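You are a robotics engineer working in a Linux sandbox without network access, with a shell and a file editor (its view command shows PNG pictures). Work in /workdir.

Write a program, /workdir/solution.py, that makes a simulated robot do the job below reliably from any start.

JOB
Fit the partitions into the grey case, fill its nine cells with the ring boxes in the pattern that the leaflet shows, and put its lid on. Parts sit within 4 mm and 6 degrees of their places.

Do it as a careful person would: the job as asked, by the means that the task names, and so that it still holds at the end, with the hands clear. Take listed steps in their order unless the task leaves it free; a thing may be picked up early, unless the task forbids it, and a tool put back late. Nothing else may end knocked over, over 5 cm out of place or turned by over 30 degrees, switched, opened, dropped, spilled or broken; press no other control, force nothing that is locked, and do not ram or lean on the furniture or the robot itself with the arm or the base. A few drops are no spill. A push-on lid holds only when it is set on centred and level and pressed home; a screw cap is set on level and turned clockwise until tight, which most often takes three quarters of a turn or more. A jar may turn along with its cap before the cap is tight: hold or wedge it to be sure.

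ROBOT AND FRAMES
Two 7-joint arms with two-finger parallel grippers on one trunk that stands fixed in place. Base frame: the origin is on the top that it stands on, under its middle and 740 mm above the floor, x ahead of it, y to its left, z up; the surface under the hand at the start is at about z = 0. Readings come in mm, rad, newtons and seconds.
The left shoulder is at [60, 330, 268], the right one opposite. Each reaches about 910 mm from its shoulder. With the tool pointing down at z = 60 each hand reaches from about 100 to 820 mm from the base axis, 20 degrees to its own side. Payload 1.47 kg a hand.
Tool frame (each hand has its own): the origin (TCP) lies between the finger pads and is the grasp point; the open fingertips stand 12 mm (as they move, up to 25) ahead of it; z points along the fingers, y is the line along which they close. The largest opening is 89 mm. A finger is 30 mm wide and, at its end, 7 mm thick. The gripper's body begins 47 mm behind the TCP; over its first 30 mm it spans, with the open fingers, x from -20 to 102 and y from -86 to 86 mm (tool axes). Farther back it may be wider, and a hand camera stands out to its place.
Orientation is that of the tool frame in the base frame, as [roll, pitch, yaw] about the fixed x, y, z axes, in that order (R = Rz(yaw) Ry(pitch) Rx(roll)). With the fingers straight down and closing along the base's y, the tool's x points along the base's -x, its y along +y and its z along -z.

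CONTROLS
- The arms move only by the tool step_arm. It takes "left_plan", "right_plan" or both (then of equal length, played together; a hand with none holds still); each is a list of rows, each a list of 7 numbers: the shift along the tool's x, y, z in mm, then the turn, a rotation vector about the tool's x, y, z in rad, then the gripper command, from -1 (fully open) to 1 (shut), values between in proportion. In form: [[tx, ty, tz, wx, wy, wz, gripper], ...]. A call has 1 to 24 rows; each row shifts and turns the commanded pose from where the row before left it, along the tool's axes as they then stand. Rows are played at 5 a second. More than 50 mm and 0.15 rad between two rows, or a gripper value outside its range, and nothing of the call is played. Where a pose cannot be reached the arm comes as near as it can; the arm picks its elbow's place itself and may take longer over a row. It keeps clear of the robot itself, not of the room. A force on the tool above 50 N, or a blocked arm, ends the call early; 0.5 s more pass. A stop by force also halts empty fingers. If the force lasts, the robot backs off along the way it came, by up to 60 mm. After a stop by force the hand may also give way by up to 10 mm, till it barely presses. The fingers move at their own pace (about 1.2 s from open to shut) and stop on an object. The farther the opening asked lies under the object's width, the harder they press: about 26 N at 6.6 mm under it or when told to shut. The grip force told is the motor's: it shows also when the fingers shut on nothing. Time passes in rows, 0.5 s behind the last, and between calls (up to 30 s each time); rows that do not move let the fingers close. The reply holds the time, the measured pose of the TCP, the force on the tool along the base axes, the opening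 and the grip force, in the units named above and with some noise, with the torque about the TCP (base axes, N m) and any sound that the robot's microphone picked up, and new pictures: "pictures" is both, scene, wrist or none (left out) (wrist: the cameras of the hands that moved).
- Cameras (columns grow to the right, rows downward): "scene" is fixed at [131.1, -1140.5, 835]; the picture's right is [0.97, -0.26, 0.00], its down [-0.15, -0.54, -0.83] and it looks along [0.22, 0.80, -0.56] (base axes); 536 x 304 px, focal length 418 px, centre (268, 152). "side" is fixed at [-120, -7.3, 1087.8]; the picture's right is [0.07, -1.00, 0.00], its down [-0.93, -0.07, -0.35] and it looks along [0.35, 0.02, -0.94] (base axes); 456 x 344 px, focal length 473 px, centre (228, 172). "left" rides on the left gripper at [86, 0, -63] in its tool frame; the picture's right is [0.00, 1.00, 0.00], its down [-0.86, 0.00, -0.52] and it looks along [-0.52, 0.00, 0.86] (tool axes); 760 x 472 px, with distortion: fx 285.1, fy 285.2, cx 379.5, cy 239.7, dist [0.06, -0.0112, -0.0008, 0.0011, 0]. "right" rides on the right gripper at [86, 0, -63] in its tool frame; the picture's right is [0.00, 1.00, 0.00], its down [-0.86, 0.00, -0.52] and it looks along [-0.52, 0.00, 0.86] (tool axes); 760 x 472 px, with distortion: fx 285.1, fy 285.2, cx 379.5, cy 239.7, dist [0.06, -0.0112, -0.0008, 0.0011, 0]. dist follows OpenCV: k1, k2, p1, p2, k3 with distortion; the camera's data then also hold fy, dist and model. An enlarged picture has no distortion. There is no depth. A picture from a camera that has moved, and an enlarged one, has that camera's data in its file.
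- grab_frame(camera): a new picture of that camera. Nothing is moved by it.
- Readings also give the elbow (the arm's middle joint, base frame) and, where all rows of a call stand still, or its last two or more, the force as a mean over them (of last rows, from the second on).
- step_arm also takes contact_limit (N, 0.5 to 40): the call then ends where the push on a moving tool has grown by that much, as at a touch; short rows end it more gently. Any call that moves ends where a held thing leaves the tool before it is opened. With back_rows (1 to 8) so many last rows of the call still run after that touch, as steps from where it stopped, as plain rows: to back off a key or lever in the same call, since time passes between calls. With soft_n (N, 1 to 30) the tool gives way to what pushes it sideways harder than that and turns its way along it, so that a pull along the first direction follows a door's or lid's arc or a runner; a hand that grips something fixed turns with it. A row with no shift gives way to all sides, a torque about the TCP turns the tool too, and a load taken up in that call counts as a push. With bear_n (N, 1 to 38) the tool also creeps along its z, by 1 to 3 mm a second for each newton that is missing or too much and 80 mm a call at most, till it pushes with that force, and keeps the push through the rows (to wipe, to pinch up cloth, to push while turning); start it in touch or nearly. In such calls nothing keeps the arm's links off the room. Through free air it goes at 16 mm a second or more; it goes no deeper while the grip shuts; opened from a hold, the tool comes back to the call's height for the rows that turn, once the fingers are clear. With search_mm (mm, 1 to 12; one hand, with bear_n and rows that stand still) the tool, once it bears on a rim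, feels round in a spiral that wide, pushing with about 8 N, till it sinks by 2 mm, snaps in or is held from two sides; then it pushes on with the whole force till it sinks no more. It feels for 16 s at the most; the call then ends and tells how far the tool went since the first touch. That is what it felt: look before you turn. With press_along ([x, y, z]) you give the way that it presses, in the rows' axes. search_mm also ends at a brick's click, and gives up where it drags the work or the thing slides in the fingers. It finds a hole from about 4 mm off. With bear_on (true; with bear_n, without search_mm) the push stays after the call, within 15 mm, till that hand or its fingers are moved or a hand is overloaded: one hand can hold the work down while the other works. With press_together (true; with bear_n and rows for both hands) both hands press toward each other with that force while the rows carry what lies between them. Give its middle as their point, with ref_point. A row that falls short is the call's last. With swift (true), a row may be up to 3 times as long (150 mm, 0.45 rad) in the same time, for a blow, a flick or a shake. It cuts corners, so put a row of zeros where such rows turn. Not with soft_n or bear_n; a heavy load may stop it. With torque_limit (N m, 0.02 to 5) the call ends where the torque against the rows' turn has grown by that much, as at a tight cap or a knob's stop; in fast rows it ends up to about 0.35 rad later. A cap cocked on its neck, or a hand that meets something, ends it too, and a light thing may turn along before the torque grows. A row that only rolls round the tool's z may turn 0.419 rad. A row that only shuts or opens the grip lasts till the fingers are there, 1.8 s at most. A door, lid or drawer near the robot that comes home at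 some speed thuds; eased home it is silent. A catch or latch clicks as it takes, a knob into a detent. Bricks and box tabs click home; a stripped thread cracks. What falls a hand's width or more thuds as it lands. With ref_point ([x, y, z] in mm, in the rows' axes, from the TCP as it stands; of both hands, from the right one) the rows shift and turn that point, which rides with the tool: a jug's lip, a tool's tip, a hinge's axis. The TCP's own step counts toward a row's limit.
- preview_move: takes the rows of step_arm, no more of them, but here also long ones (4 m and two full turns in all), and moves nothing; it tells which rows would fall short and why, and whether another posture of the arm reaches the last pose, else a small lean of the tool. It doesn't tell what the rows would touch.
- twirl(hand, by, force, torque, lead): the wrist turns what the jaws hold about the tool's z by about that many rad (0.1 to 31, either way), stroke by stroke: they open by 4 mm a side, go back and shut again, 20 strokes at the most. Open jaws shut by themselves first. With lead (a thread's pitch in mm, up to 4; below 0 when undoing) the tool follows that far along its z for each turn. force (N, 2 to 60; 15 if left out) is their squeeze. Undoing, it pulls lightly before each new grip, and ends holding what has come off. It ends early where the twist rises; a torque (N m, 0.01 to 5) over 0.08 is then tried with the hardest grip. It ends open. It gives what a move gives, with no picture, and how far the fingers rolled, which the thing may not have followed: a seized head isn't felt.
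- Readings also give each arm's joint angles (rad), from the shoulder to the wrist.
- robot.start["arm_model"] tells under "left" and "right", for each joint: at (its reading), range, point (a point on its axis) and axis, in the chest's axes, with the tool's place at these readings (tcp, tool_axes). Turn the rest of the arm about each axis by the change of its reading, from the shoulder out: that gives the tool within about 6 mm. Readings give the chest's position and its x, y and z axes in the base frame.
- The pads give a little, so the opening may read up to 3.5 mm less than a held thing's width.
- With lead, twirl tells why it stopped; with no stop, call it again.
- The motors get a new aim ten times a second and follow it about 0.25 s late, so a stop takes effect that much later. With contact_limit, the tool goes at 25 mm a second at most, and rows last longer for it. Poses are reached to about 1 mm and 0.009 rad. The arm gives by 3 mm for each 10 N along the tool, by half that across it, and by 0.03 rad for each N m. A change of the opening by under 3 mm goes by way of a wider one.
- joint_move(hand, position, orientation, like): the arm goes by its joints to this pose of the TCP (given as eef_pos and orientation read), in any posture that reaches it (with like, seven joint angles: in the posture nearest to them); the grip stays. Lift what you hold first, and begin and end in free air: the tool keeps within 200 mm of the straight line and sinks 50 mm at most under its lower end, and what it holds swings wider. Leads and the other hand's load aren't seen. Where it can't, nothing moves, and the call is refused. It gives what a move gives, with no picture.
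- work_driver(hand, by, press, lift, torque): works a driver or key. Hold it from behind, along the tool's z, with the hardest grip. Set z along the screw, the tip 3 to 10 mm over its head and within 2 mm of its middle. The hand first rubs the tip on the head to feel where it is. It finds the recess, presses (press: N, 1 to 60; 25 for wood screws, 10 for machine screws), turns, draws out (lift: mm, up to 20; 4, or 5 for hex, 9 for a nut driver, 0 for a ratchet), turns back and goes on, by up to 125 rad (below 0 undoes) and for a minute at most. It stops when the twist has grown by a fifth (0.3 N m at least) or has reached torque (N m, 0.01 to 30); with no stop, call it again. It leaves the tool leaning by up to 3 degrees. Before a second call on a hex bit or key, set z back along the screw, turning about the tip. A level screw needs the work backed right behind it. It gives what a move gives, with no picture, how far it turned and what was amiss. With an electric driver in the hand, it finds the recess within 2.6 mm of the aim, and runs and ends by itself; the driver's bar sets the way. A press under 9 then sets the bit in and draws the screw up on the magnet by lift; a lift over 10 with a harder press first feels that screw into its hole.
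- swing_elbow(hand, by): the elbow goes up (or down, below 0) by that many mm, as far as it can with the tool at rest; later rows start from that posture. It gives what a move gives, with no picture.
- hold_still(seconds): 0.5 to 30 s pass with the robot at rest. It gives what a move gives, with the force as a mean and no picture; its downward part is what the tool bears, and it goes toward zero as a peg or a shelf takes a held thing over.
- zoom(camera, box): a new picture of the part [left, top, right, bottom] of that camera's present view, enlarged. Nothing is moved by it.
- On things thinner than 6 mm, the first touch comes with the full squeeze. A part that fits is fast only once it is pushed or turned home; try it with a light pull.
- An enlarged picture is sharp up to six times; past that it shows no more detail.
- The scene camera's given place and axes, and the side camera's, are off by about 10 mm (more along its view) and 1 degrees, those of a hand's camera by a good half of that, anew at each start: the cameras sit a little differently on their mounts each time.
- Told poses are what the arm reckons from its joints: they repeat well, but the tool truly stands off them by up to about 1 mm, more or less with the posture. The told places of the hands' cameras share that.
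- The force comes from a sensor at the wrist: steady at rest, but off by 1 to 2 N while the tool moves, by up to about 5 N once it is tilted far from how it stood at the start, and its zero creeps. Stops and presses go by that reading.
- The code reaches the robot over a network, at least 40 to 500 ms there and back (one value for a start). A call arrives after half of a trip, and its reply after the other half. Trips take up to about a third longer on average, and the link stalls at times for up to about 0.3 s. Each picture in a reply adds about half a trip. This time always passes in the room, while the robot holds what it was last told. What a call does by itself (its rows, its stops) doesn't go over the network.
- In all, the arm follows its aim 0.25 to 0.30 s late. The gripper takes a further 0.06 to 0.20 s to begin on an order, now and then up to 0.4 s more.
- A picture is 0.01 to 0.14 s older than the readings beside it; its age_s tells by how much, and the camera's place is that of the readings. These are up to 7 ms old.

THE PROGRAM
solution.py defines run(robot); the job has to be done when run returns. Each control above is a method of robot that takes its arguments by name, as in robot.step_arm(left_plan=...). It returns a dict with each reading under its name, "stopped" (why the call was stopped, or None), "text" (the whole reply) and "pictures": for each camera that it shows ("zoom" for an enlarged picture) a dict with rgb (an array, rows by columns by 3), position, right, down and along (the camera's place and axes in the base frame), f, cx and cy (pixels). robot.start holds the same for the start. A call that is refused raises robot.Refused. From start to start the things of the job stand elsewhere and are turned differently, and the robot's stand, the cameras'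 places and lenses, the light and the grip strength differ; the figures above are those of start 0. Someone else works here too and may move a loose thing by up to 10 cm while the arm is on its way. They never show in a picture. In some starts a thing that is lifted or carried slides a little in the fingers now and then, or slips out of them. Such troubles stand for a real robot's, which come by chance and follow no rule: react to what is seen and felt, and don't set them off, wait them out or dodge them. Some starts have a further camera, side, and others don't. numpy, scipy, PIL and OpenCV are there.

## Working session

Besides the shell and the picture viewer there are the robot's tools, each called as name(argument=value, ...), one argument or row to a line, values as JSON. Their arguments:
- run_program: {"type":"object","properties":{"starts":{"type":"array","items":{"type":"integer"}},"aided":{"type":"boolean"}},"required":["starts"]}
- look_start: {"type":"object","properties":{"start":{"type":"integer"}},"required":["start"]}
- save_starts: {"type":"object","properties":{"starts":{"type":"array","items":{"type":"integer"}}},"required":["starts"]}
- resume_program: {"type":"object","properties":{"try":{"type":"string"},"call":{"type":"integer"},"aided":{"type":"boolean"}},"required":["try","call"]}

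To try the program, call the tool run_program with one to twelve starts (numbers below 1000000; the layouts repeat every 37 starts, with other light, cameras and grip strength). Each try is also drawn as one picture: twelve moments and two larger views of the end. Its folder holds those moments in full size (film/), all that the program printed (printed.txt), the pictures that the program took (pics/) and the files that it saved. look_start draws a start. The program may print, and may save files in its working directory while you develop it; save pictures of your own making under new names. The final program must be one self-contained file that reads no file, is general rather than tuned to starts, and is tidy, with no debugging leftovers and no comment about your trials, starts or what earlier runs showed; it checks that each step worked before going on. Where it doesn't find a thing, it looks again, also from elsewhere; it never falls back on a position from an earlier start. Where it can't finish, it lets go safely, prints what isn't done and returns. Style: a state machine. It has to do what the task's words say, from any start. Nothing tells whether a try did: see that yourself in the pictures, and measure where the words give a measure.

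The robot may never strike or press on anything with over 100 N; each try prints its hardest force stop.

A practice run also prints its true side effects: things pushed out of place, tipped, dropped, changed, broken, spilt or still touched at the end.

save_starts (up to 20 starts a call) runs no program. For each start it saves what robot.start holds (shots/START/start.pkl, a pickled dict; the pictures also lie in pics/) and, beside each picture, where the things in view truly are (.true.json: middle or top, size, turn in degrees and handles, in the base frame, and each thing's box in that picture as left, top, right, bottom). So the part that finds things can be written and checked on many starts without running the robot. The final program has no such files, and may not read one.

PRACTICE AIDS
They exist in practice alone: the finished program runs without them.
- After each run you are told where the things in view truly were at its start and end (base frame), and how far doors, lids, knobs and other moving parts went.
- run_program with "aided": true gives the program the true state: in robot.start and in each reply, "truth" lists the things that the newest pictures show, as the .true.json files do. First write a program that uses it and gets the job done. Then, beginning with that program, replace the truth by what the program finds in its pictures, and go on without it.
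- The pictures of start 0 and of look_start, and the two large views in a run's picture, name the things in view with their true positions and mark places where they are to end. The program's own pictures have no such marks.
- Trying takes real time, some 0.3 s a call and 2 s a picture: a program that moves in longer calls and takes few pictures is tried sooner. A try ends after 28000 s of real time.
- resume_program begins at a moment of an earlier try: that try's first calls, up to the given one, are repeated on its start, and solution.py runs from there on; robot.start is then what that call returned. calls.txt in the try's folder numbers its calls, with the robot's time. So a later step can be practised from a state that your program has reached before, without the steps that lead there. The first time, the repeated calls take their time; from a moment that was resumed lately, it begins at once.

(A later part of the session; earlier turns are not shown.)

```bash
cd /workdir && cat src/a_geom.py src/b_kin.py src/c_room.py src/d_arm.py
```

```text
"""Packs the ring box case: partitions, nine ring boxes, lid."""
import copy
import functools
import itertools
import math

import cv2
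import numpy as np
from scipy.optimize import least_squares
from scipy.spatial.transform import Rotation

# Lengths are in mm, angles in rad, places in the base frame unless a name says otherwise.

UP = np.array([0.0, 0.0, 1.0])


# ---------------------------------------------------------------- poses

def rot(vector):
    return cv2.Rodrigues(np.asarray(vector, float).reshape(3, 1))[0]


def rotvec(matrix):
    skew = np.array([matrix[2, 1] - matrix[1, 2], matrix[0, 2] - matrix[2, 0], matrix[1, 0] - matrix[0, 1]]) / 2
    sine, cosine = math.sqrt(skew @ skew), (np.trace(matrix) - 1) / 2
    if cosine < 0:
        return Rotation.from_matrix(matrix).as_rotvec()
    return skew * (math.atan2(sine, cosine) / sine if sine > 1e-9 else 1.0)


def pose(position=(0, 0, 0), matrix=None):
    result = np.eye(4)
    result[:3, 3] = position
    if matrix is not None:
        result[:3, :3] = matrix
    return result


def flat_pose(x, y, z, yaw):
    return pose((x, y, z), rot((0, 0, yaw)))


def nudge(six):
    """The pose made of a shift and a rotation vector."""
    return pose(six[:3], rot(six[3:6]))


def inverse(p):
    return pose(-p[:3, :3].T @ p[:3, 3], p[:3, :3].T)


def apply(p, points):
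    return np.asarray(points, float) @ p[:3, :3].T + p[:3, 3]


def shifted(p, shift):
    return pose(p[:3, 3] + shift, p[:3, :3])


def raised(p, height):
    return shifted(p, UP * height)


def withdrawn(tool_pose, distance):
    """The tool moved along the plane of its pads, as steeply upward as that allows."""
    way = UP - tool_pose[:3, 1] * tool_pose[2, 1]
    return shifted(tool_pose, distance * way / np.linalg.norm(way))


def yaw_of(p):
    return math.atan2(p[1, 0], p[0, 0])


def tilt_of(p):
    return math.acos(min(1.0, max(-1.0, p[2, 2])))


def wrap(angle, period=2 * math.pi):
    return (angle + period / 2) % period - period / 2


def apart(a, b):
    """Distance and angle between two poses."""
    return np.linalg.norm(a[:3, 3] - b[:3, 3]), np.linalg.norm(rotvec(a[:3, :3].T @ b[:3, :3]))


def turned_like(place, other):
    """Every part looks the same after half a turn: of its two poses, the one that is nearer to the other pose."""
    return place if place[:3, 0] @ other[:3, 0] >= 0 else place @ flat_pose(0, 0, 0, math.pi)


def levelled(p, z=None):
    return flat_pose(p[0, 3], p[1, 3], p[2, 3] if z is None else z, yaw_of(p))


def camera_pose(picture):
    left, _, right = np.linalg.svd(np.array([picture["right"], picture["down"], picture["along"]], float).T)
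    return pose(picture["position"], left @ right)


def tool_down(yaw, lean=0.0):
    """Fingers down; the camera sits on the side opposite to yaw, and lean swings the fingers away from it."""
    return rot((0, 0, yaw)) @ rot((0, -lean, 0)) @ np.diag([-1.0, 1.0, -1.0])


def line_points(a, b, spacing):
    a, b = np.asarray(a, float), np.asarray(b, float)
    count = max(2, int(round(np.linalg.norm(b - a) / spacing)) + 1)
    return a + np.linspace(0, 1, count)[:, None] * (b - a)


def rectangle(half_x, half_y, z):
    return np.array([[half_x, half_y, z], [-half_x, half_y, z], [-half_x, -half_y, z], [half_x, -half_y, z]], float)


# ---------------------------------------------------------------- arm kinematics

def turns(axis, angles):
    """A stack of rotations about y (axis 1) or z (axis 2)."""
    angles = np.asarray(angles, float)
    i, j = (axis + 1) % 3, (axis + 2) % 3
    result = np.zeros(angles.shape + (3, 3))
    result[..., axis, axis] = 1
    result[..., i, i] = result[..., j, j] = np.cos(angles)
    result[..., j, i] = np.sin(angles)
    result[..., i, j] = -result[..., j, i]
    return result


class Chain:
    """One arm. With all joints at zero it stands upright and its axes run along z, y, z, y, z, y, z."""

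    def __init__(self, model, chest):
        frame, points, axes = pose(chest), [], []
        for point, axis, at in zip(model["point"], model["axis"], model["at"]):
            axis = np.array(axis) / np.linalg.norm(axis)
            points.append(apply(frame, point))
            axes.append(frame[:3, :3] @ axis)
            frame = frame @ pose(point) @ pose(matrix=rot(-axis * at)) @ pose(-np.array(point))
        plane = np.array([1.0, 0.0, 1.0])
        self.sign = np.array([np.sign(axis[2 - i % 2]) for i, axis in enumerate(axes)])
        self.low, self.high = np.array(model["range"]).T
        self.shoulder = points[0]
        self.upper = (points[3] - points[0]) * plane
        self.fore = (points[4] - points[3]) * plane
        self.hand = (apply(frame, model["tcp"]) - points[4]) * plane
        self.mount = np.round(frame[:3, :3] @ np.array(model["tool_axes"]).T)

    def forward(self, joints):
        """Link rotations (n, 7, 3, 3) and the places of elbow, wrist and TCP for a stack of postures."""
        angles = np.atleast_2d(joints) * self.sign
        links = list(itertools.accumulate((turns(2 - i % 2, angles[:, i]) for i in range(7)), np.matmul))
        elbow = self.shoulder + links[2] @ self.upper
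        wrist = elbow + links[3] @ self.fore
        return np.stack(links, 1), elbow, wrist, wrist + links[5] @ self.hand

    def tool(self, joints):
        links, _, _, tcp = self.forward(joints)
        return pose(tcp[0], links[0, 6] @ self.mount)

    def postures(self, target, margin=0.04):
        """All postures that reach the pose, sampled along the last joint."""
        last = np.arange(self.low[6], self.high[6], 0.025)
        sixth = target[:3, :3] @ self.mount.T @ turns(2, -last)
        span = target[:3, 3] - sixth @ self.hand - self.shoulder
        length = np.linalg.norm(span, axis=1)
        along, hinge = span / length[:, None], sixth[:, :, 1]
        a, b = np.linalg.norm(self.upper), np.linalg.norm(self.fore)
        found = []
        with np.errstate(invalid="ignore", divide="ignore"):
            bend = (np.arccos((length ** 2 - a * a - b * b) / (2 * a * b))
                    + math.atan2(self.upper[0], self.upper[2]) - math.atan2(self.fore[0], self.fore[2]))
            inner = self.upper + turns(1, bend) @ self.fore
            slant = np.arctan2(inner[:, 0], inner[:, 2])
            overlap = (hinge * along).sum(1)
            size = np.sqrt(1 - overlap ** 2)
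            first = (hinge - overlap[:, None] * along) / size[:, None]
            swivel = np.arccos(-overlap / (size * np.tan(bend - slant)))
            for side in (1, -1):
                across = np.cos(swivel)[:, None] * first + side * np.sin(swivel)[:, None] * np.cross(along, first)
                third = np.stack([across, np.cross(along, across), along], 2) @ turns(1, -slant)
                rest = (third @ turns(1, bend)).transpose(0, 2, 1) @ sixth
                for lean in (1, -1):
                    found.append(np.stack([
                        np.arctan2(lean * third[:, 1, 2], lean * third[:, 0, 2]), lean * np.arccos(third[:, 2, 2]),
                        np.arctan2(lean * third[:, 2, 1], -lean * third[:, 2, 0]), bend,
                        np.arctan2(-rest[:, 0, 1], rest[:, 1, 1]), np.arctan2(-rest[:, 2, 0], rest[:, 2, 2]),
                        last], 1) * self.sign)
            found = np.concatenate(found)
            return found[((found > self.low + margin) & (found < self.high - margin)).all(1)]

    def follow(self, joints, target):
        """The posture that small joint steps lead to on the way to a nearby pose; None if it is out of reach."""
        joints = np.array(joints, float)
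        for _ in range(40):
            links, elbow, wrist, tcp = (part[0] for part in self.forward(joints))
            error = np.r_[(target[:3, 3] - tcp) / 300, rotvec(target[:3, :3] @ (links[6] @ self.mount).T)]
            size = np.linalg.norm(error)
            if size < 2e-4:
                return joints
            axes = np.array([links[i][:, 2 - i % 2] for i in range(7)]) * self.sign[:, None]
            levers = tcp - np.array([self.shoulder] * 3 + [elbow, wrist, wrist, tcp])
            jacobian = np.hstack([np.cross(axes, levers) / 300, axes]).T
            joints += jacobian.T @ np.linalg.solve(jacobian @ jacobian.T + 1e-4 * np.eye(6), error * min(1, 0.12 / size))
            if (joints < self.low).any() or (joints > self.high).any():
                break
        return None


# ---------------------------------------------------------------- clearance

MAX_OPENING = 88.8
# link, joint that it is measured from (shoulder, elbow, wrist), x, y, z, radius; the left arm is the mirror image
ARM_BALLS = np.array([
    (0, 0, 0, 0, -262, 62), (0, 0, 0, 0, -200, 48), (0, 0, 0, 0, -150, 48), (0, 0, 0, 0, -100, 48),
    (0, 0, 0, 0, -50, 48), (0, 0, 0, 0, 0, 52), (1, 0, 0, 70, 0, 54), (1, 0, 0, 65, 95, 54), (1, 0, 0, 0, 110, 50),
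    (1, 0, 0, 0, 180, 48), (2, 1, -52, 0, -50, 48), (2, 1, 0, 0, 0, 52), (3, 1, 0, -70, 0, 52),
    (3, 1, -72, -65, 65, 52), (3, 1, -77, 0, 75, 50), (3, 1, -77, 0, 160, 45), (4, 2, 0, -20, -130, 40),
    (4, 2, 0, -55, -75, 38), (4, 2, 0, -62, 0, 44), (5, 2, 0, 0, 0, 52), (5, 2, -76, 0, -15, 44),
    (5, 2, -76, 0, 35, 42), (5, 2, -76, 0, 85, 42)], float)
FOOT, FAR_LINKS = slice(0, 7), slice(16, None)
POST_BALLS = np.array([(0, 0, 25, 52), (25, 0, 90, 38), (-45, 0, 90, 48), (-120, 0, 810, 80)]
                      + [(*p, 32) for p in line_points((-40, 0, 130), (-150, 0, 720), 50)], float)


def tip_reach(opening):
    """How far the fingertips stand ahead of the TCP."""
    return float(np.interp(opening, (0, 22, 40, 53, 67, 89), (24.6, 25.0, 24.0, 22.3, 19.4, 14.5)))


def tool_balls(opening):
    """Fingers, gripper and camera as balls (x, y, z, radius) in the tool frame."""
    y, z = opening / 2, tip_reach(opening)
    finger = [(x, y + dy, z - dz, 1) for x in (-14, -5, 5, 14) for dy, dz in ((1, 1), (6, 1), (1, 11), (13, 8.7))]
    finger += [(x, y + 7, z - dz, 7) for x in (-8, 8) for dz in (24, 36)]
    finger += [(0, y + 11, z - 46, 14), (0, y + 26, z - 61, 17), (0, y / 2 + 30, -75, 20), (0, 18, -105, 36)]
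    finger = np.array(finger, float)
    rest = [(0, 0, -140, 42), (86, 0, -71, 25), (70, 0, -105, 18), (48, 0, -130, 18)]
    return np.vstack([finger, finger * (1, -1, 1, 1), rest])


def hull_balls(opening):
    """The rougher shape by which the robot keeps the tool clear of itself."""
    side = np.array([(0, opening / 2, 12, 18), (0, opening / 2 + 6, -20, 20), (0, 62, -58, 26), (0, 42, -100, 40)], float)
    return np.vstack([side, side * (1, -1, 1, 1), [(0, 0, -140, 44), (86, 0, -71, 28), (55, 0, -115, 25)]])


def moved_balls(p, balls):
    return np.column_stack([apply(p, balls[:, :3]), balls[:, 3]])


def block_balls(half):
    """Points over the faces of a block, as balls of no size."""
    grid = np.array(list(itertools.product(*(np.linspace(-h, h, 2 + int(h / 16)) for h in half))))
    return np.column_stack([grid, np.zeros(len(grid))])


def ball_gap(balls, others):
    """Least gap between each set of balls in a stack and the other balls."""
    a, b = balls[..., :3], others[..., :3]
    square = (a * a).sum(-1)[..., :, None] + (b * b).sum(-1)[..., None, :] - 2 * a @ np.swapaxes(b, -1, -2)
    return ((np.sqrt(np.abs(square)) - others[..., None, :, 3]).min(-1) - balls[..., 3]).min(-1)


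def block_gap(balls, blocks):
    """Least gap between each set of balls in a stack and the blocks, given as (pose, half sizes)."""
    least = np.full(balls.shape[:-2], 1000.0)
    flat = balls.reshape(-1, 4).T.copy()
    for place, half in blocks:
        outside = np.abs(place[:3, :3].T @ (flat[:3] - place[:3, 3:])) - half[:, None]
        distance = np.sqrt((np.maximum(outside, 0) ** 2).sum(0)) + np.minimum(outside.max(0), 0)
        least = np.minimum(least, (distance - flat[3]).reshape(balls.shape[:-1]).min(-1))
    return least


def arm_balls(chain, joints):
    """The balls of the links and the poses of the tool for a stack of postures."""
    links, elbow, wrist, tcp = chain.forward(joints)
    origins = np.stack([np.broadcast_to(chain.shoulder, elbow.shape), elbow, wrist], 1)
    local = ARM_BALLS[:, 2:5] * (1, chain.sign[0], 1)
    centres = origins[:, ARM_BALLS[:, 1].astype(int)] + np.einsum(
        "nkij,kj->nki", links[:, ARM_BALLS[:, 0].astype(int)], local)
    radii = np.broadcast_to(ARM_BALLS[:, 5:], centres.shape[:2] + (1,))
    return np.concatenate([centres, radii], 2), links[:, 6] @ chain.mount, tcp


def all_balls(chain, joints, tool):
    """The balls of the links and those of the tool for a stack of postures."""
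    links, turn, tcp = arm_balls(chain, joints)
    centres = tcp[:, None] + tool[:, :3] @ turn.transpose(0, 2, 1)
    return links, np.concatenate([centres, np.broadcast_to(tool[:, 3:], centres.shape[:2] + (1,))], 2)


class Space:
    """The room that one arm has: walls, the rest of the robot, leaflet stands and low things."""

    # from the walls, the table top, the post, the arms; links and tool from the stands; tool from low things
    MARGINS = np.array([32.0, 130.0, 5.0, 26.0, 25.0, 25.0, 10.0])

    def __init__(self, chain, opening, load, walls, stands, things, other_arm):
        self.chain, self.walls, self.stands, self.things, self.other_arm = chain, walls, stands, things, other_arm
        rough = np.vstack([hull_balls(opening), load[::3]])
        self.tool, self.rough = np.vstack([rough, tool_balls(opening), load]), len(rough)

    def slack(self, joints, arm_only=False):
        """By how much each posture is clear beyond each margin."""
        links, tool = all_balls(self.chain, joints, self.tool[:self.rough] if arm_only else self.tool)
        moving, rough, fine = links[:, FOOT.stop - 1:], tool[:, :self.rough], tool[:, self.rough:]
        both = np.concatenate([moving, rough], 1)
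        arms = np.min([ball_gap(np.concatenate([links[:, FAR_LINKS], rough], 1), links[:, FOOT]),
                       ball_gap(rough, links[:, 7:18]) + 16, ball_gap(both, self.other_arm)], 0)
        gaps = [block_gap(both, self.walls), moving[:, :, 2].min(1), ball_gap(both, POST_BALLS), arms,
                block_gap(moving, self.stands)]
        if not arm_only:
            gaps += [block_gap(fine, self.stands), block_gap(fine, self.things)]
        return np.column_stack(gaps) - self.MARGINS[:len(gaps)]

    def crowding(self, joints):
        """The cost of each posture for coming near something. The robot guards itself, so that margin may be cut."""
        slack = self.slack(joints, arm_only=True)
        return np.where((slack > (0, 0, 0, -22, 0)).all(1), 2.0 * np.exp(-np.maximum(slack.min(1), -22) / 12), np.inf)

    def best_postures(self, target, near=None, count=3):
        """A few clear postures for the pose, unlike each other, as (cost, joints), the best first."""
        found = self.chain.postures(target)[::2]
        if not len(found):
            return []
        to_limit = np.minimum(found - self.chain.low, self.chain.high - found)
        cost = ((600 - self.chain.forward(found)[1][:, 2]) / 300 + 0.25 * found[:, 2] ** 2 + 0.25 * found[:, 4] ** 2
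                + 1.5 * np.exp(-to_limit / 0.2).sum(1) + 3.0 * np.exp(-np.abs(found[:, 5]) / 0.2)
                + 1.5 * np.exp(-(found[:, 3] - 0.4) / 0.25))
        if near is not None:
            cost += 0.15 * np.abs(found - near).sum(1)
        keep = cost < cost.min() + 3.5
        found, cost = found[keep], cost[keep] + self.crowding(found[keep])
        best = []
        while len(best) < count and np.isfinite(cost.min()):
            best.append((cost.min(), found[cost.argmin()]))
            cost[np.abs(found - best[-1][1]).max(1) < 0.6] = np.inf
        return best

    def passable(self, way, floor):
        for a, b in zip(way, way[1:]):
            between = line_points(a, b, 0.04)
            if (self.slack(between[::6]) < floor).any() or (self.slack(between) < floor).any():
                return False
        return True

    def route(self, start, goal, retry=0):
        """Postures to go through, by straight joint moves; None if no way is found. Each retry gives another way."""
        floor = np.minimum(0.0, self.slack(np.array([start, goal])).min(0) - 2)
        ends = [(start, goal)]
        for height in (0, 25, 60, 130, 220):
            if height:
                lifted = [self.chain.follow(q, raised(self.chain.tool(q), height)) for q in (start, goal)]
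                ends.append(tuple(old if new is None else new for old, new in zip(ends[-1], lifted)))
            a, b = ends[-1]
            low = [self.chain.tool(q)[2, 3] for q in (a, b)]
            middle = self.chain.tool((a + b) / 2)
            bowed = self.chain.follow((a + b) / 2, raised(middle, max(0.0, max(low) - middle[2, 3])))
            for way in ([start, a, b, goal], [start, a, bowed, b, goal]):
                if retry < 2 and height >= 100 * retry and all(q is not None for q in way) and self.passable(way, floor):
                    return way[1:]
        trees = [[[end[0], lifted] for lifted in end if self.passable([end[0], lifted], floor)] for end in zip(*ends)]
        way = self.wander(trees, floor, np.random.default_rng(retry))
        return None if way is None else self.shortened(way, floor)[1:]

    def wander(self, trees, floor, dice):
        """Grows the lists of clear ways that lead out from both ends, ever more widely, till two of them meet."""
        start, goal = (tree[0][0] for tree in trees)
        for attempt in range(900):
            grown, other = trees[attempt % 2], trees[1 - attempt % 2]
            target = start + (goal - start) * dice.random() + dice.normal(0, 0.25 + min(1.2, attempt / 150), 7)
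            target = np.clip(target, self.chain.low + 0.1, self.chain.high - 0.1)
            way = min(grown, key=lambda way: math.dist(way[-1], target))
            target = way[-1] + (target - way[-1]) * min(1.0, 1.2 / math.dist(way[-1], target))
            if self.slack(target[None]).min() > 5 and self.passable([way[-1], target], floor):
                grown.append(way + [target])
                rest = min(other, key=lambda way: math.dist(way[-1], target))
                if self.passable([target, rest[-1]], floor):
                    return (grown[-1] + rest[::-1])[::1 - 2 * (attempt % 2)]
        return None

    def shortened(self, way, floor):
        """The way without the postures that can be skipped; the lifted ones at its ends stay."""
        short, last = way[:2], 1
        while last < len(way) - 2:
            last = next(i for i in range(len(way) - 2, last, -1) if i == last + 1 or self.passable([way[last], way[i]], floor))
            short.append(way[last])
        return short + way[-1:]

# ---------------------------------------------------------------- moving

class Trouble(Exception):
    """A step did not work; the state that tried it may look again and retry."""


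class Arm:
    """One arm with its gripper: keeps the newest readings and plays moves."""

    def __init__(self, robot, name, readings):
        self.robot, self.name, self.readings = robot, name, readings
        self.chain = Chain(robot.start["arm_model"][name], robot.start["chest position"])
        self.opening = MAX_OPENING
        self.load = np.zeros((0, 4))
        self.mount = inverse(self.pose) @ camera_pose(robot.start["pictures"][name])
        self.mount_error = np.zeros(6)
        self.calibrated = False
        self.gains = None
        self.case = None  # where this arm's camera found the case
        self.parking = None
        self.aim = self.pose

    def reading(self, key):
        return np.array(self.readings[f"{self.name}_{key}"], float)

    @property
    def pose(self):
        return pose(self.reading("eef_pos"), Rotation.from_euler("xyz", self.reading("orientation")).as_matrix())

    @property
    def joints(self):
        return self.reading("joint angles")

    @property
    def width(self):
        return float(self.reading("grip_width"))

    def choose_parking(self, walls):
        """High over its own side, with the shoulder's bulge turned to the back; it leans away from a near wall."""
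        side = self.chain.sign[0]
        for lean in (-0.1, 0.12, 0.22):
            self.parking = np.array([1.45 * side, lean, -1.45 * side, 1.25, 0.0, 1.9, -1.6 * side]) * self.chain.sign
            if block_gap(arm_balls(self.chain, self.parking)[0], walls)[0] > 50:
                break

    def note(self, reply):
        self.readings.update(reply)
        return reply

    def plan(self, rows):
        command = float(np.clip(1 - 2 * self.opening / MAX_OPENING, -1, 1))
        return {f"{self.name}_plan": [[float(value) for value in row] + [command] for row in rows]}

    def play(self, rows, **options):
        return self.note(self.robot.step_arm(**self.plan(rows), **options))

    def may_reach(self, target):
        """Whether the robot's guard against meeting itself allows the pose in some posture."""
        step = inverse(self.pose) @ target
        reply = self.robot.preview_move(**self.plan([np.r_[step[:3, 3], rotvec(step[:3, :3])]]))
        return "no clear posture" not in reply["text"]

    def rows_through(self, targets, step):
        rows = []
        for start, end in zip([self.aim, *targets], targets):
            turn, shift = rotvec(start[:3, :3].T @ end[:3, :3]), end[:3, 3] - start[:3, 3]
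            count = math.ceil(max(1, np.linalg.norm(shift) / step, np.linalg.norm(turn) / min(0.1, step / 150)))
            rows += [np.r_[(start[:3, :3] @ rot(turn * i / count)).T @ shift / count, turn / count] for i in range(count)]
        return rows

    def glide(self, *targets, step=20.0, **options):
        """Goes straight from pose to pose; tells whether it got to the last one."""
        rows = self.rows_through(targets, step)
        for first in range(0, len(rows), 24):
            if self.play(rows[first:first + 24], **options)["stopped"]:
                self.aim = self.pose
                return False
        distance, angle = apart(self.pose, targets[-1])
        arrived = distance < 3 and angle < 0.03
        self.aim = targets[-1] if arrived else self.pose
        return arrived

    def grip(self, opening):
        self.opening = opening
        self.play([np.zeros(6)])

    def joint_move(self, joints):
        target = self.chain.tool(joints)
        reply = self.note(self.robot.joint_move(
            hand=self.name, position=target[:3, 3].tolist(), like=np.asarray(joints).tolist(),
            orientation=Rotation.from_matrix(target[:3, :3]).as_euler("xyz").tolist()))
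        self.aim = self.pose if reply["stopped"] else target
        return not reply["stopped"]

    def legs(self, start, goal):
        """Splits a joint move until the tool keeps near the straight line between the ends of each part."""
        path = self.chain.forward(start + np.linspace(0, 1, 9)[:, None] * (goal - start))[3]
        stray = np.linalg.norm(path - (path[0] + np.linspace(0, 1, 9)[:, None] * (path[-1] - path[0])), axis=1)
        if stray.max() < 120 and path[:, 2].min() > min(path[0, 2], path[-1, 2]) - 30:
            return [goal] if np.abs(goal - start).max() > 0.004 else []
        return self.legs(start, (start + goal) / 2) + self.legs((start + goal) / 2, goal)
```

```bash
cd /workdir && cat src/e_parts.py src/f_plan.py src/l_survey.py
```

```text
# ---------------------------------------------------------------- the parts and their places

# The case's frame lies on the table under its middle; x points away from the robot, y along the long side.
CASE_HALF = np.array([85.5, 103.5])
CASE_RIM, CASE_WALL, CASE_FLOOR = 26.0, 3.0, 3.0
SLOT_X, SLOT_Y = 28.0, 34.0
HOLDER_HALF, HOLDER_TOP = np.array([96.5, 114.5]), 12.0
RACK_BED = 6.0
# A part's frame lies at its middle, with x along its length and z up. The lid is measured without its bow.
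HALF = {"long": np.array([99.5, 1.5, 11.0]), "short": np.array([81.5, 1.5, 11.0]),
        "box": np.array([27.0, 20.0, 20.0]), "lid": np.array([107.0, 89.0, 14.0])}
BOW_HALF, KNOT_WIDTH = np.array([34.0, 12.0, 10.0]), 22.0
LID_SEAT = 31.0
LEAFLET_HALF_WIDTH, LEAFLET_LENGTH, LEAFLET_TOP, LEAFLET_LEAN = 210.0, 308.0, 268.0, math.radians(30)
# How far toward the camera's end a partition may be held, and the cost; from 20 on that end of a long one is well in view.
OFF_CENTRE = {"long": {20: 0, 35: 1.2, 55: 2.9, 0: 3, -30: 4.5, -55: 6}, "short": {3: 0, 53: 3, -53: 6}}
NOTCH = {"long": (SLOT_Y, 1), "short": (SLOT_X, -1)}  # how far from the middle, and whether it opens up or down
# The leaflet's view from above: the far row first, each row from left to right.
PATTERN = (("blue", "green", "red"), ("cream", "yellow", "cream"), ("red", "green", "blue"))


class Part:
    def __init__(self, kind, place, colour=None):
        self.kind, self.pose, self.colour = kind, place, colour
        self.half = HALF[kind]
        self.seen_from = 0.0

    def __str__(self):
        return {"box": f"{self.colour} ring box", "lid": "lid"}.get(self.kind, f"{self.kind} partition")

    def overlaps(self, other):
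        """Whether two sightings are too near each other to be of two parts."""
        alike = self.kind == other.kind or {self.kind, other.kind} == {"long", "short"}
        return alike and bool((np.abs(apply(inverse(self.pose), other.pose[:3, 3])) < self.half + 11).all())

    @property
    def blocks(self):
        blocks = [(self.pose, self.half)]
        if self.kind == "lid":
            blocks.append((self.pose @ pose(UP * (self.half[2] + BOW_HALF[2])), BOW_HALF))
        return blocks


class Seat:
    """Where one part belongs, in the case's frame."""

    def __init__(self, kind, x, y, z, yaw, colour=None):
        self.kind, self.colour, self.local = kind, colour, flat_pose(x, y, z, yaw)
        self.part = None
        self.tries = self.searches = 0

    def __str__(self):
        return f"{Part(self.kind, None, self.colour)} at ({self.local[0, 3]:.0f}, {self.local[1, 3]:.0f}) in the case"

    def takes(self, part):
        return (part.kind, part.colour) == (self.kind, self.colour)


def seats_in_order():
    """The leaflet's steps: long partitions, short partitions, the three rows, the lid."""
    across, level = math.pi / 2, CASE_FLOOR + HALF["long"][2]
    seats = [Seat("long", x, 0, level, across) for x in (SLOT_X, -SLOT_X)]
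    seats += [Seat("short", 0, y, level, 0) for y in (SLOT_Y, -SLOT_Y)]
    for row, colours in enumerate(PATTERN):
        seats += [Seat("box", 2 * SLOT_X * (1 - row), 2 * SLOT_Y * (1 - column), CASE_FLOOR + HALF["box"][2],
                       across, colour) for column, colour in enumerate(colours)]
    return seats + [Seat("lid", 0, 0, LID_SEAT, across)]


class Grasp:
    """A way to hold a part: the TCP's pose in the part's frame, and the openings round it."""

    def __init__(self, local, width, play, cost):
        self.local, self.width, self.cost = local, width, cost
        self.opening, self.release = width + 2 * play, width + (5 if width > 30 else min(play, 7))

    def squared(self, held):
        """A part's pose in the tool frame once the shut fingers have centred it and turned it square to them."""
        meant = inverse(self.local)
        return pose(held[:3, 3] * (1, 0, 1), rot(rotvec(held[:3, :3] @ meant[:3, :3].T) * (0, 1, 0)) @ meant[:3, :3])


def pinch(yaw, lean, along, lowest, width):
    """The TCP's pose with the fingertips' lower corner at the height lowest and their middle near along."""
    turn = tool_down(yaw, lean)
    tip = turn[:, 0] * along * (1, 1, 0) + UP * (lowest + 15 * abs(math.sin(lean)))
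    return pose(tip - turn[:, 2] * (tip_reach(width) - 6) + UP * 6 * math.cos(lean), turn)


def grasps_for(part):
    """Upright grasps first; the tool leans only about the line along which the fingers close."""
    found = []
    leans = [math.radians(degrees) for degrees in (0, -14, 14, -26, 26, -36, 36)]
    for yaw, lean in itertools.product((0, math.pi), leans):
        if part.kind == "box":
            for turn, width, cost in ((0, 2 * part.half[1], 0), (math.pi / 2, 2 * part.half[0], 1.0)):
                for depth, play, worse in ((14.5, 8, 0), (14.5, 4, 1.5), (6.2, 4, 2.5)):
                    found.append(Grasp(pinch(yaw + turn, lean, 0, part.half[2] - depth, width), width, play,
                                       cost + worse + 5 * abs(lean)))
        elif part.kind == "lid":
            found.append(Grasp(pinch(yaw, lean, 0, part.half[2] + 2.5, KNOT_WIDTH), KNOT_WIDTH, 9, 8 * abs(lean)))
        else:
            for along, worse in OFF_CENTRE[part.kind].items():
                found.append(Grasp(pinch(yaw, lean, along, -3 if abs(along) < 25 else -1, 3), 3, 5.5, worse + 6 * abs(lean)))
    return found


def edge_pinches(part):
    """Ways to pinch a partition that lies flat by its long edges, near one end, with the fingertips at its underside."""
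    found, width = [], 2 * part.half[2]
    for end, yaw, (inset, play, cost) in itertools.product((1, -1), (0, math.pi), ((14, 5, 0), (3, 5, 1.5), (30, 5, 2), (8, 2.5, 3))):
        x, y, z = apply(part.pose, (end * (part.half[0] - inset), 0, 0))
        underside = max(0.0, z - np.abs(part.pose[2, 1:3]) @ part.half[1:])
        pick = flat_pose(x, y, 0, yaw_of(part.pose)) @ pinch(yaw, 0, 0, underside + 1, width)
        found.append(Grasp(inverse(part.pose) @ pick, width, play, cost))
    return found


def tray_blocks(place, half, wall, top):
    return [(place @ pose((x, y, 0)), np.array([half_x, half_y, top]))
            for x, y, half_x, half_y in frame_patch(*(half - wall), wall)]


def frame_patch(half_x, half_y, width):
    """The four rectangles (x, y, half x, half y) of a band that lies round a rectangle."""
    return [(side * (half_x + width / 2), 0, width / 2, half_y + width) for side in (1, -1)] + [
        (0, side * (half_y + width / 2), half_x, width / 2) for side in (1, -1)]


class Table:
    """What is known of the things on the table."""

    def __init__(self):
        self.case = None
        self.leaflet = None
        self.reach = np.full(2, -math.inf)
        self.fence = math.inf
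        self.parts = []
        self.seats = seats_in_order()

    def walls(self):
        """Blocks for all that lies ahead of and to the left of the table top that has been seen, and behind the robot."""
        far, left = np.maximum(self.reach, (450, 440))
        return [(pose((0, left + 500, 0)), np.array([3000, 500, 3000]))] + [
            (pose((x, 0, 0)), np.array([500, 3000, 3000])) for x in (far + 500, -800)]

    def leaflet_blocks(self):
        slab = np.array([85, LEAFLET_HALF_WIDTH, LEAFLET_LENGTH / 2])
        return [] if self.leaflet is None else [(self.leaflet @ pose(matrix=rot((0, LEAFLET_LEAN, 0))) @ pose(slab * (1, 0, 1)), slab)]

    def stands(self):
        """Blocks for the leaflet, and for whatever may stand in the neighbouring workplace beyond the fence."""
        if self.case is None:
            return self.leaflet_blocks()
        return self.leaflet_blocks() + [(pose((self.case[0, 3] + 610, self.fence - 500, 0)), np.array([500, 500, LEAFLET_TOP]))]

    def things(self, without=None):
        """Blocks for the table top and the low things on it."""
        blocks = [(pose(-UP * 100), np.array([3000, 3000, 100]))]
        if self.case is not None:
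            blocks += tray_blocks(self.case, CASE_HALF, CASE_WALL, CASE_RIM) + [(self.case, np.r_[CASE_HALF, CASE_FLOOR])]
            blocks += tray_blocks(self.case, HOLDER_HALF, 10.0, HOLDER_TOP)
        return blocks + [block for part in self.parts if part is not without for block in part.blocks]

    def set_case(self, place):
        """The parts that sit in the case go with it."""
        if self.case is not None:
            place = turned_like(place, self.case)
            for seat in self.seats:
                if seat.part:
                    seat.part.pose = place @ inverse(self.case) @ seat.part.pose
        self.case = place
        self.fence = min(self.fence, place[1, 3] - 400)

    def in_case(self, point):
        return bool((np.abs(apply(inverse(self.case), point)[:2]) < CASE_HALF).all())

    def seat_of(self, part):
        return next((seat for seat in self.seats if seat.part is part), None)

    def loose(self, seat):
        """The known parts that would suit the seat and have none yet."""
        return [part for part in self.parts if seat.takes(part) and not self.seat_of(part)]

    def missing(self, seat):
        return sum(map(seat.takes, self.parts)) < sum(map(seat.takes, self.seats))

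    def forget(self, part):
        if self.seat_of(part):
            self.seat_of(part).part = None
        self.parts = [other for other in self.parts if other is not part]

    def note(self, found):
        """Takes in parts that were just seen; each takes the place of what was thought to stand there."""
        for new in found:
            rivals = [old for old in self.parts if old.overlaps(new)]
            if any(new.seen_from > max(old.seen_from + 60, 260) for old in rivals):
                continue
            old = next((old for old in rivals if str(old) == str(new)), None)
            for other in rivals:
                if other is not old:
                    self.forget(other)
            if old is None:
                self.parts.append(new)
                self.fence = min(self.fence, new.pose[1, 3] - np.abs(new.pose[1, :3]) @ new.half - 30)
            elif not self.seat_of(old) or apart(old.pose, new.pose)[0] > 6:
                old.pose, old.seen_from = turned_like(new.pose, old.pose), new.seen_from
                if self.seat_of(old):
                    self.seat_of(old).part = None


# ---------------------------------------------------------------- planning a transfer

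HOVER, OVER_GOAL = 75.0, 52.0
MEETING = 330.0, 0.0, 170.0  # where one hand offers a part to the other


def space_for(arm, other, table, opening=None, without=None, other_joints=None):
    other_joints = other.joints if other_joints is None else other_joints
    balls = np.vstack([part[0] for part in all_balls(other.chain, other_joints, hull_balls(other.width))])
    return Space(arm.chain, arm.width if opening is None else opening, arm.load,
                 table.walls(), table.stands(), table.things(without), balls)


def shaft(space, low, height, near=None):
    """A posture at that height over a pose from which the tool can go straight down to it, as (cost, joints)."""
    best = math.inf, None
    for cost, joints in space.best_postures(low, near):
        way = [joints if cost < best[0] else None]
        for fraction in (0.33, 0.67, 1.0):
            if way[-1] is not None:
                way.append(space.chain.follow(way[-1], raised(low, height * fraction)))
        if way[-1] is not None:
            crowding = space.crowding(np.array(way))
            best = min(best, (cost + crowding.max() - crowding[0], way[-1]), key=lambda option: option[0])
    return best


def finger_gap(tool_pose, openings, blocks):
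    """Least gap between the tool and the blocks on its way straight down to a pose."""
    balls = np.vstack([tool_balls(opening) for opening in openings])
    return block_gap(np.array([moved_balls(raised(tool_pose, height), balls) for height in (0, 10, 20, 35, 60)]), blocks).min()


def stand_cost(table, tool_pose, opening):
    gap = finger_gap(tool_pose, (opening,), table.stands())
    return max(0.0, 30 - gap) / 10 if gap > 6 else math.inf


class Transfer:
    """One arm takes one part, with one grasp, to one pose."""

    def __init__(self, cost, arm, part, grasp, goal, over_part, over_goal):
        self.cost, self.arm, self.part, self.grasp, self.goal = cost, arm, part, grasp, goal
        self.over_part, self.over_goal = over_part, over_goal
        self.origin = part.pose
        self.onward = None  # the other arm's transfer, if that takes the part over

    @property
    def attempt(self):
        return self.arm, self.origin @ self.grasp.local, self.grasp.opening


def failures(shunned, arm, pick, opening):
    """How often that arm has failed with much the same pick."""
    return sum(who is arm and wide == opening and np.allclose(apart(where, pick), 0, atol=(6, 0.15))
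               for who, where, wide in shunned)


def best_transfer(hands, table, part, grasps, goals, shunned, limit=math.inf):
    """The best way to bring the part to one of the poses, or None; picks that keep going wrong cost more.

    Each of the hands is (cost, arm, the other arm, its joints during the pick); after the pick the other arm is parked."""
    best, around = None, table.things(without=part)
    for grasp in sorted(grasps, key=lambda grasp: grasp.cost):
        if grasp.cost + 1.5 > limit:
            break
        pick = part.pose @ grasp.local
        gap = finger_gap(pick, (grasp.opening, grasp.width), around)
        base = grasp.cost + max(0.0, 4 - gap) / 3 + stand_cost(table, pick, grasp.opening)
        if gap < 0.8 or abs(pick[2, 1]) > 0.7 or base + 1.5 > limit:
            continue
        drops = [(goal, goal @ grasp.local) for goal in goals if finger_gap(goal @ grasp.local, (grasp.width,), around) > 0.5]
        for swap, arm, other, other_joints in hands:
            extra = swap + 2 * max(0, failures(shunned, arm, pick, grasp.opening) - 1)
            if not drops or base + extra + 1.5 > limit:
                continue
            start_cost, start = shaft(space_for(arm, other, table, grasp.opening, part, other_joints), pick, HOVER)
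            space = space_for(arm, other, table, grasp.opening, part, other.parking)
            for goal, drop in drops:
                cost = base + extra + start_cost + stand_cost(table, drop, grasp.release)
                if cost + 0.7 < limit:
                    end_cost, end = shaft(space, drop, OVER_GOAL, start)
                    if cost + end_cost < limit:
                        limit = cost + end_cost
                        best = Transfer(limit, arm, part, grasp, goal, start, end)
    return best


def direct_transfer(arms, table, part, goal, shunned, limit):
    """By one arm alone; the first is preferred."""
    hands = [(swap, arm, other, other.parking)
             for swap, (arm, other) in zip((0.0, 0.8), itertools.permutations(arms)) if arm.calibrated]
    return best_transfer(hands, table, part, grasps_for(part), both_ways(goal), shunned, limit)


def handed_transfer(arms, table, part, goal, shunned):
    """For a partition that lies flat: one hand pinches it and holds it upright in the air, the other takes it from there."""
    pinches, cleared, best = edge_pinches(part), copy.copy(table), None
    cleared.parts = [other for other in table.parts if other is not part]
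    for grasp in pinches:
        grasp.cost += 4 * sum(apart(where, part.pose @ grasp.local)[0] < 8 for _, where, _ in shunned)
    for (giver, taker), yaw in itertools.product(itertools.permutations(arms), (0, -0.7, 0.7)):
        limit = best.cost if best else math.inf
        first = best_transfer([(0, giver, taker, taker.parking)], table, part, pinches,
                              both_ways(flat_pose(*MEETING, yaw)), [], limit - 2)
        if first and taker.calibrated:
            offered = Part(part.kind, raised(first.goal, OVER_GOAL))
            first.onward = best_transfer([(first.cost, taker, giver, first.over_goal)], cleared, offered,
                                         grasps_for(offered), both_ways(goal), [], limit)
            if first.onward:
                best, first.cost, first.onward.part = first, first.onward.cost, part
    return best


def both_ways(goal):
    return [goal, goal @ flat_pose(0, 0, 0, math.pi)]


def viewpoint(arm, other, table, point, height, yaws, aside=0.0):
    """A posture from which the camera has the point in the part of its picture that the fingers leave free.

    Gives (cost, joints); the tool leans only if the arm would be cramped otherwise."""
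    space = space_for(arm, other, table, other_joints=other.parking)
    best = math.inf, None
    for lean, yaw in itertools.product((0.0, 0.3, -0.25, 0.55), yaws):
        turn = tool_down(yaw, lean)
        sight = turn @ (-0.35, 0, 1)
        eye = point + sight * (height + 63 - point[2]) / sight[2] + turn[:, 1] * aside
        target = pose(eye - turn @ arm.mount[:3, 3], turn)
        if (best[0] > 7 * abs(lean) + 1 and not hidden(eye, point[None], table.leaflet_blocks())[0]
                and block_gap(moved_balls(target, tool_balls(arm.width)), table.things() + table.stands()) > 30):
            for cost, joints in space.best_postures(target, arm.joints, 1):
                best = min(best, (cost + 7 * abs(lean), joints), key=lambda option: option[0])
    return best


# ---------------------------------------------------------------- looking over the table

def resting(view, place, half, level):
    """The pose of a part whose top was measured, put right by knowing that it stands level at that height."""
    if abs(place[2, 3] - level) > 4 + np.linalg.norm(place[:3, 3] - view.eye) / 50 or tilt_of(place) > 0.07:
        return place
    return levelled(pose(place_on_level(view, place @ pose(UP * half[2]), level + half[2]), place[:3, :3]), level)


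def partition_level(view, table, place):
    """How high a partition's middle is: it stands in the case, in the wooden rack or on the table."""
    if table.in_case(place[:3, 3]):
        return CASE_FLOOR + HALF["long"][2]
    beside = apply(levelled(place, RACK_BED), [[(x, y, 0) for x in range(-60, 61, 10)] for y in (-14, -7, 7, 14)])
    colours, clear = view.sample(beside)
    return HALF["long"][2] + RACK_BED * bool((share(colours, "wood") * clear).mean(1).max() > 0.4)


def parts_in(view, table, centre, half, kinds):
    """The parts of those kinds that stand within a square on the table."""
    centre, found = centre * (1, 1, 0), []
    if "box" in kinds:
        found += find_boxes(view, Sheet(centre, half, 1.5), HALF["box"][2])
    if "lid" in kinds:
        found += find_lid(view, Sheet(centre, half + 100, 4.0), HALF["lid"][2])
    for part in found:
        part.pose = resting(view, part.pose, part.half, part.half[2] + CASE_FLOOR * table.in_case(part.pose[:3, 3]))
    if "long" in kinds or "short" in kinds:
        for part in find_partitions(view, Sheet(centre, half + 100, 1.5), RACK_BED + HALF["long"][2]):
            level = partition_level(view, table, part.pose)
            part.pose = levelled(pose(place_on_level(view, raised(part.pose, part.half[2]), level + part.half[2]),
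                                      part.pose[:3, :3]), level)
            found += [] if table.in_case(part.pose[:3, 3]) else [part]
    for part in found:
        part.seen_from = np.linalg.norm(part.pose[:3, 3] - view.eye)
    return [part for part in found if not hidden(view.eye, raised(part.pose, part.half[2])[None, :3, 3], table.leaflet_blocks())[0]]


class Survey:
    """Keeps track of where on the table a missing part could still be."""

    def __init__(self, table):
        self.table = table
        self.sheet = Sheet((400, table.case[1, 3] + 60, 20), (400, 540), 10.0)
        self.unseen = np.ones(self.sheet.points.shape[:2])
        self.promise = np.ones_like(self.unseen)
        self.coarseness = np.full_like(self.unseen, 1000.0)
        self.colours = np.zeros(self.sheet.points.shape, np.float32)
        self.disturbed = False

    def near(self, point, radius):
        return np.linalg.norm((self.sheet.points - point)[..., :2], axis=2) < radius

    def note(self, view):
        points = self.sheet.points
        colours, clear = view.sample(points)
        clear &= ~hidden(view.eye, points.reshape(-1, 3), self.table.leaflet_blocks()).reshape(clear.shape)
        coarseness = np.linalg.norm(points - view.eye, axis=2) / np.maximum(view.steepness(points), 0.1)
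        better = clear & (coarseness < self.coarseness)
        self.coarseness[better], self.colours[better] = coarseness[better], colours[better]
        self.unseen[clear & (coarseness < 700)] = 0

    def suspect(self, point):
        """Something was lost or moved near this point."""
        near, self.disturbed = self.near(point, 130), True
        self.unseen[near], self.promise[near], self.coarseness[near] = 6, 1, 1000
        self.unseen[self.near(point, 60)] = 30

    def next_spot(self, seat):
        """The most promising spot: one with the part's colour that no known thing explains, or one not seen yet."""
        materials = {"box": (seat.colour,), "lid": ("red",)}.get(seat.kind, ("card", "wood"))
        cells = np.concatenate([self.sheet.points, np.zeros(self.unseen.shape + (1,))], 2)[:, :, None] * (1, 1, 0, 1)
        known = self.table.things()[1:] + self.table.walls() + self.table.stands()
        hint = 25 * share(self.colours, *materials) + 1 - bare_table(self.colours)
        worth = self.unseen + hint * (self.coarseness < 1000) * (block_gap(cells, known) > 25)
        worth *= self.promise * (block_gap(cells, self.table.walls() + self.table.stands()) > 15)
        spot = self.sheet.points[np.unravel_index(cv2.GaussianBlur(worth, (0, 0), 5).argmax(), worth.shape)]
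        self.promise[self.near(spot, 110)] *= 0.03
        return spot
```

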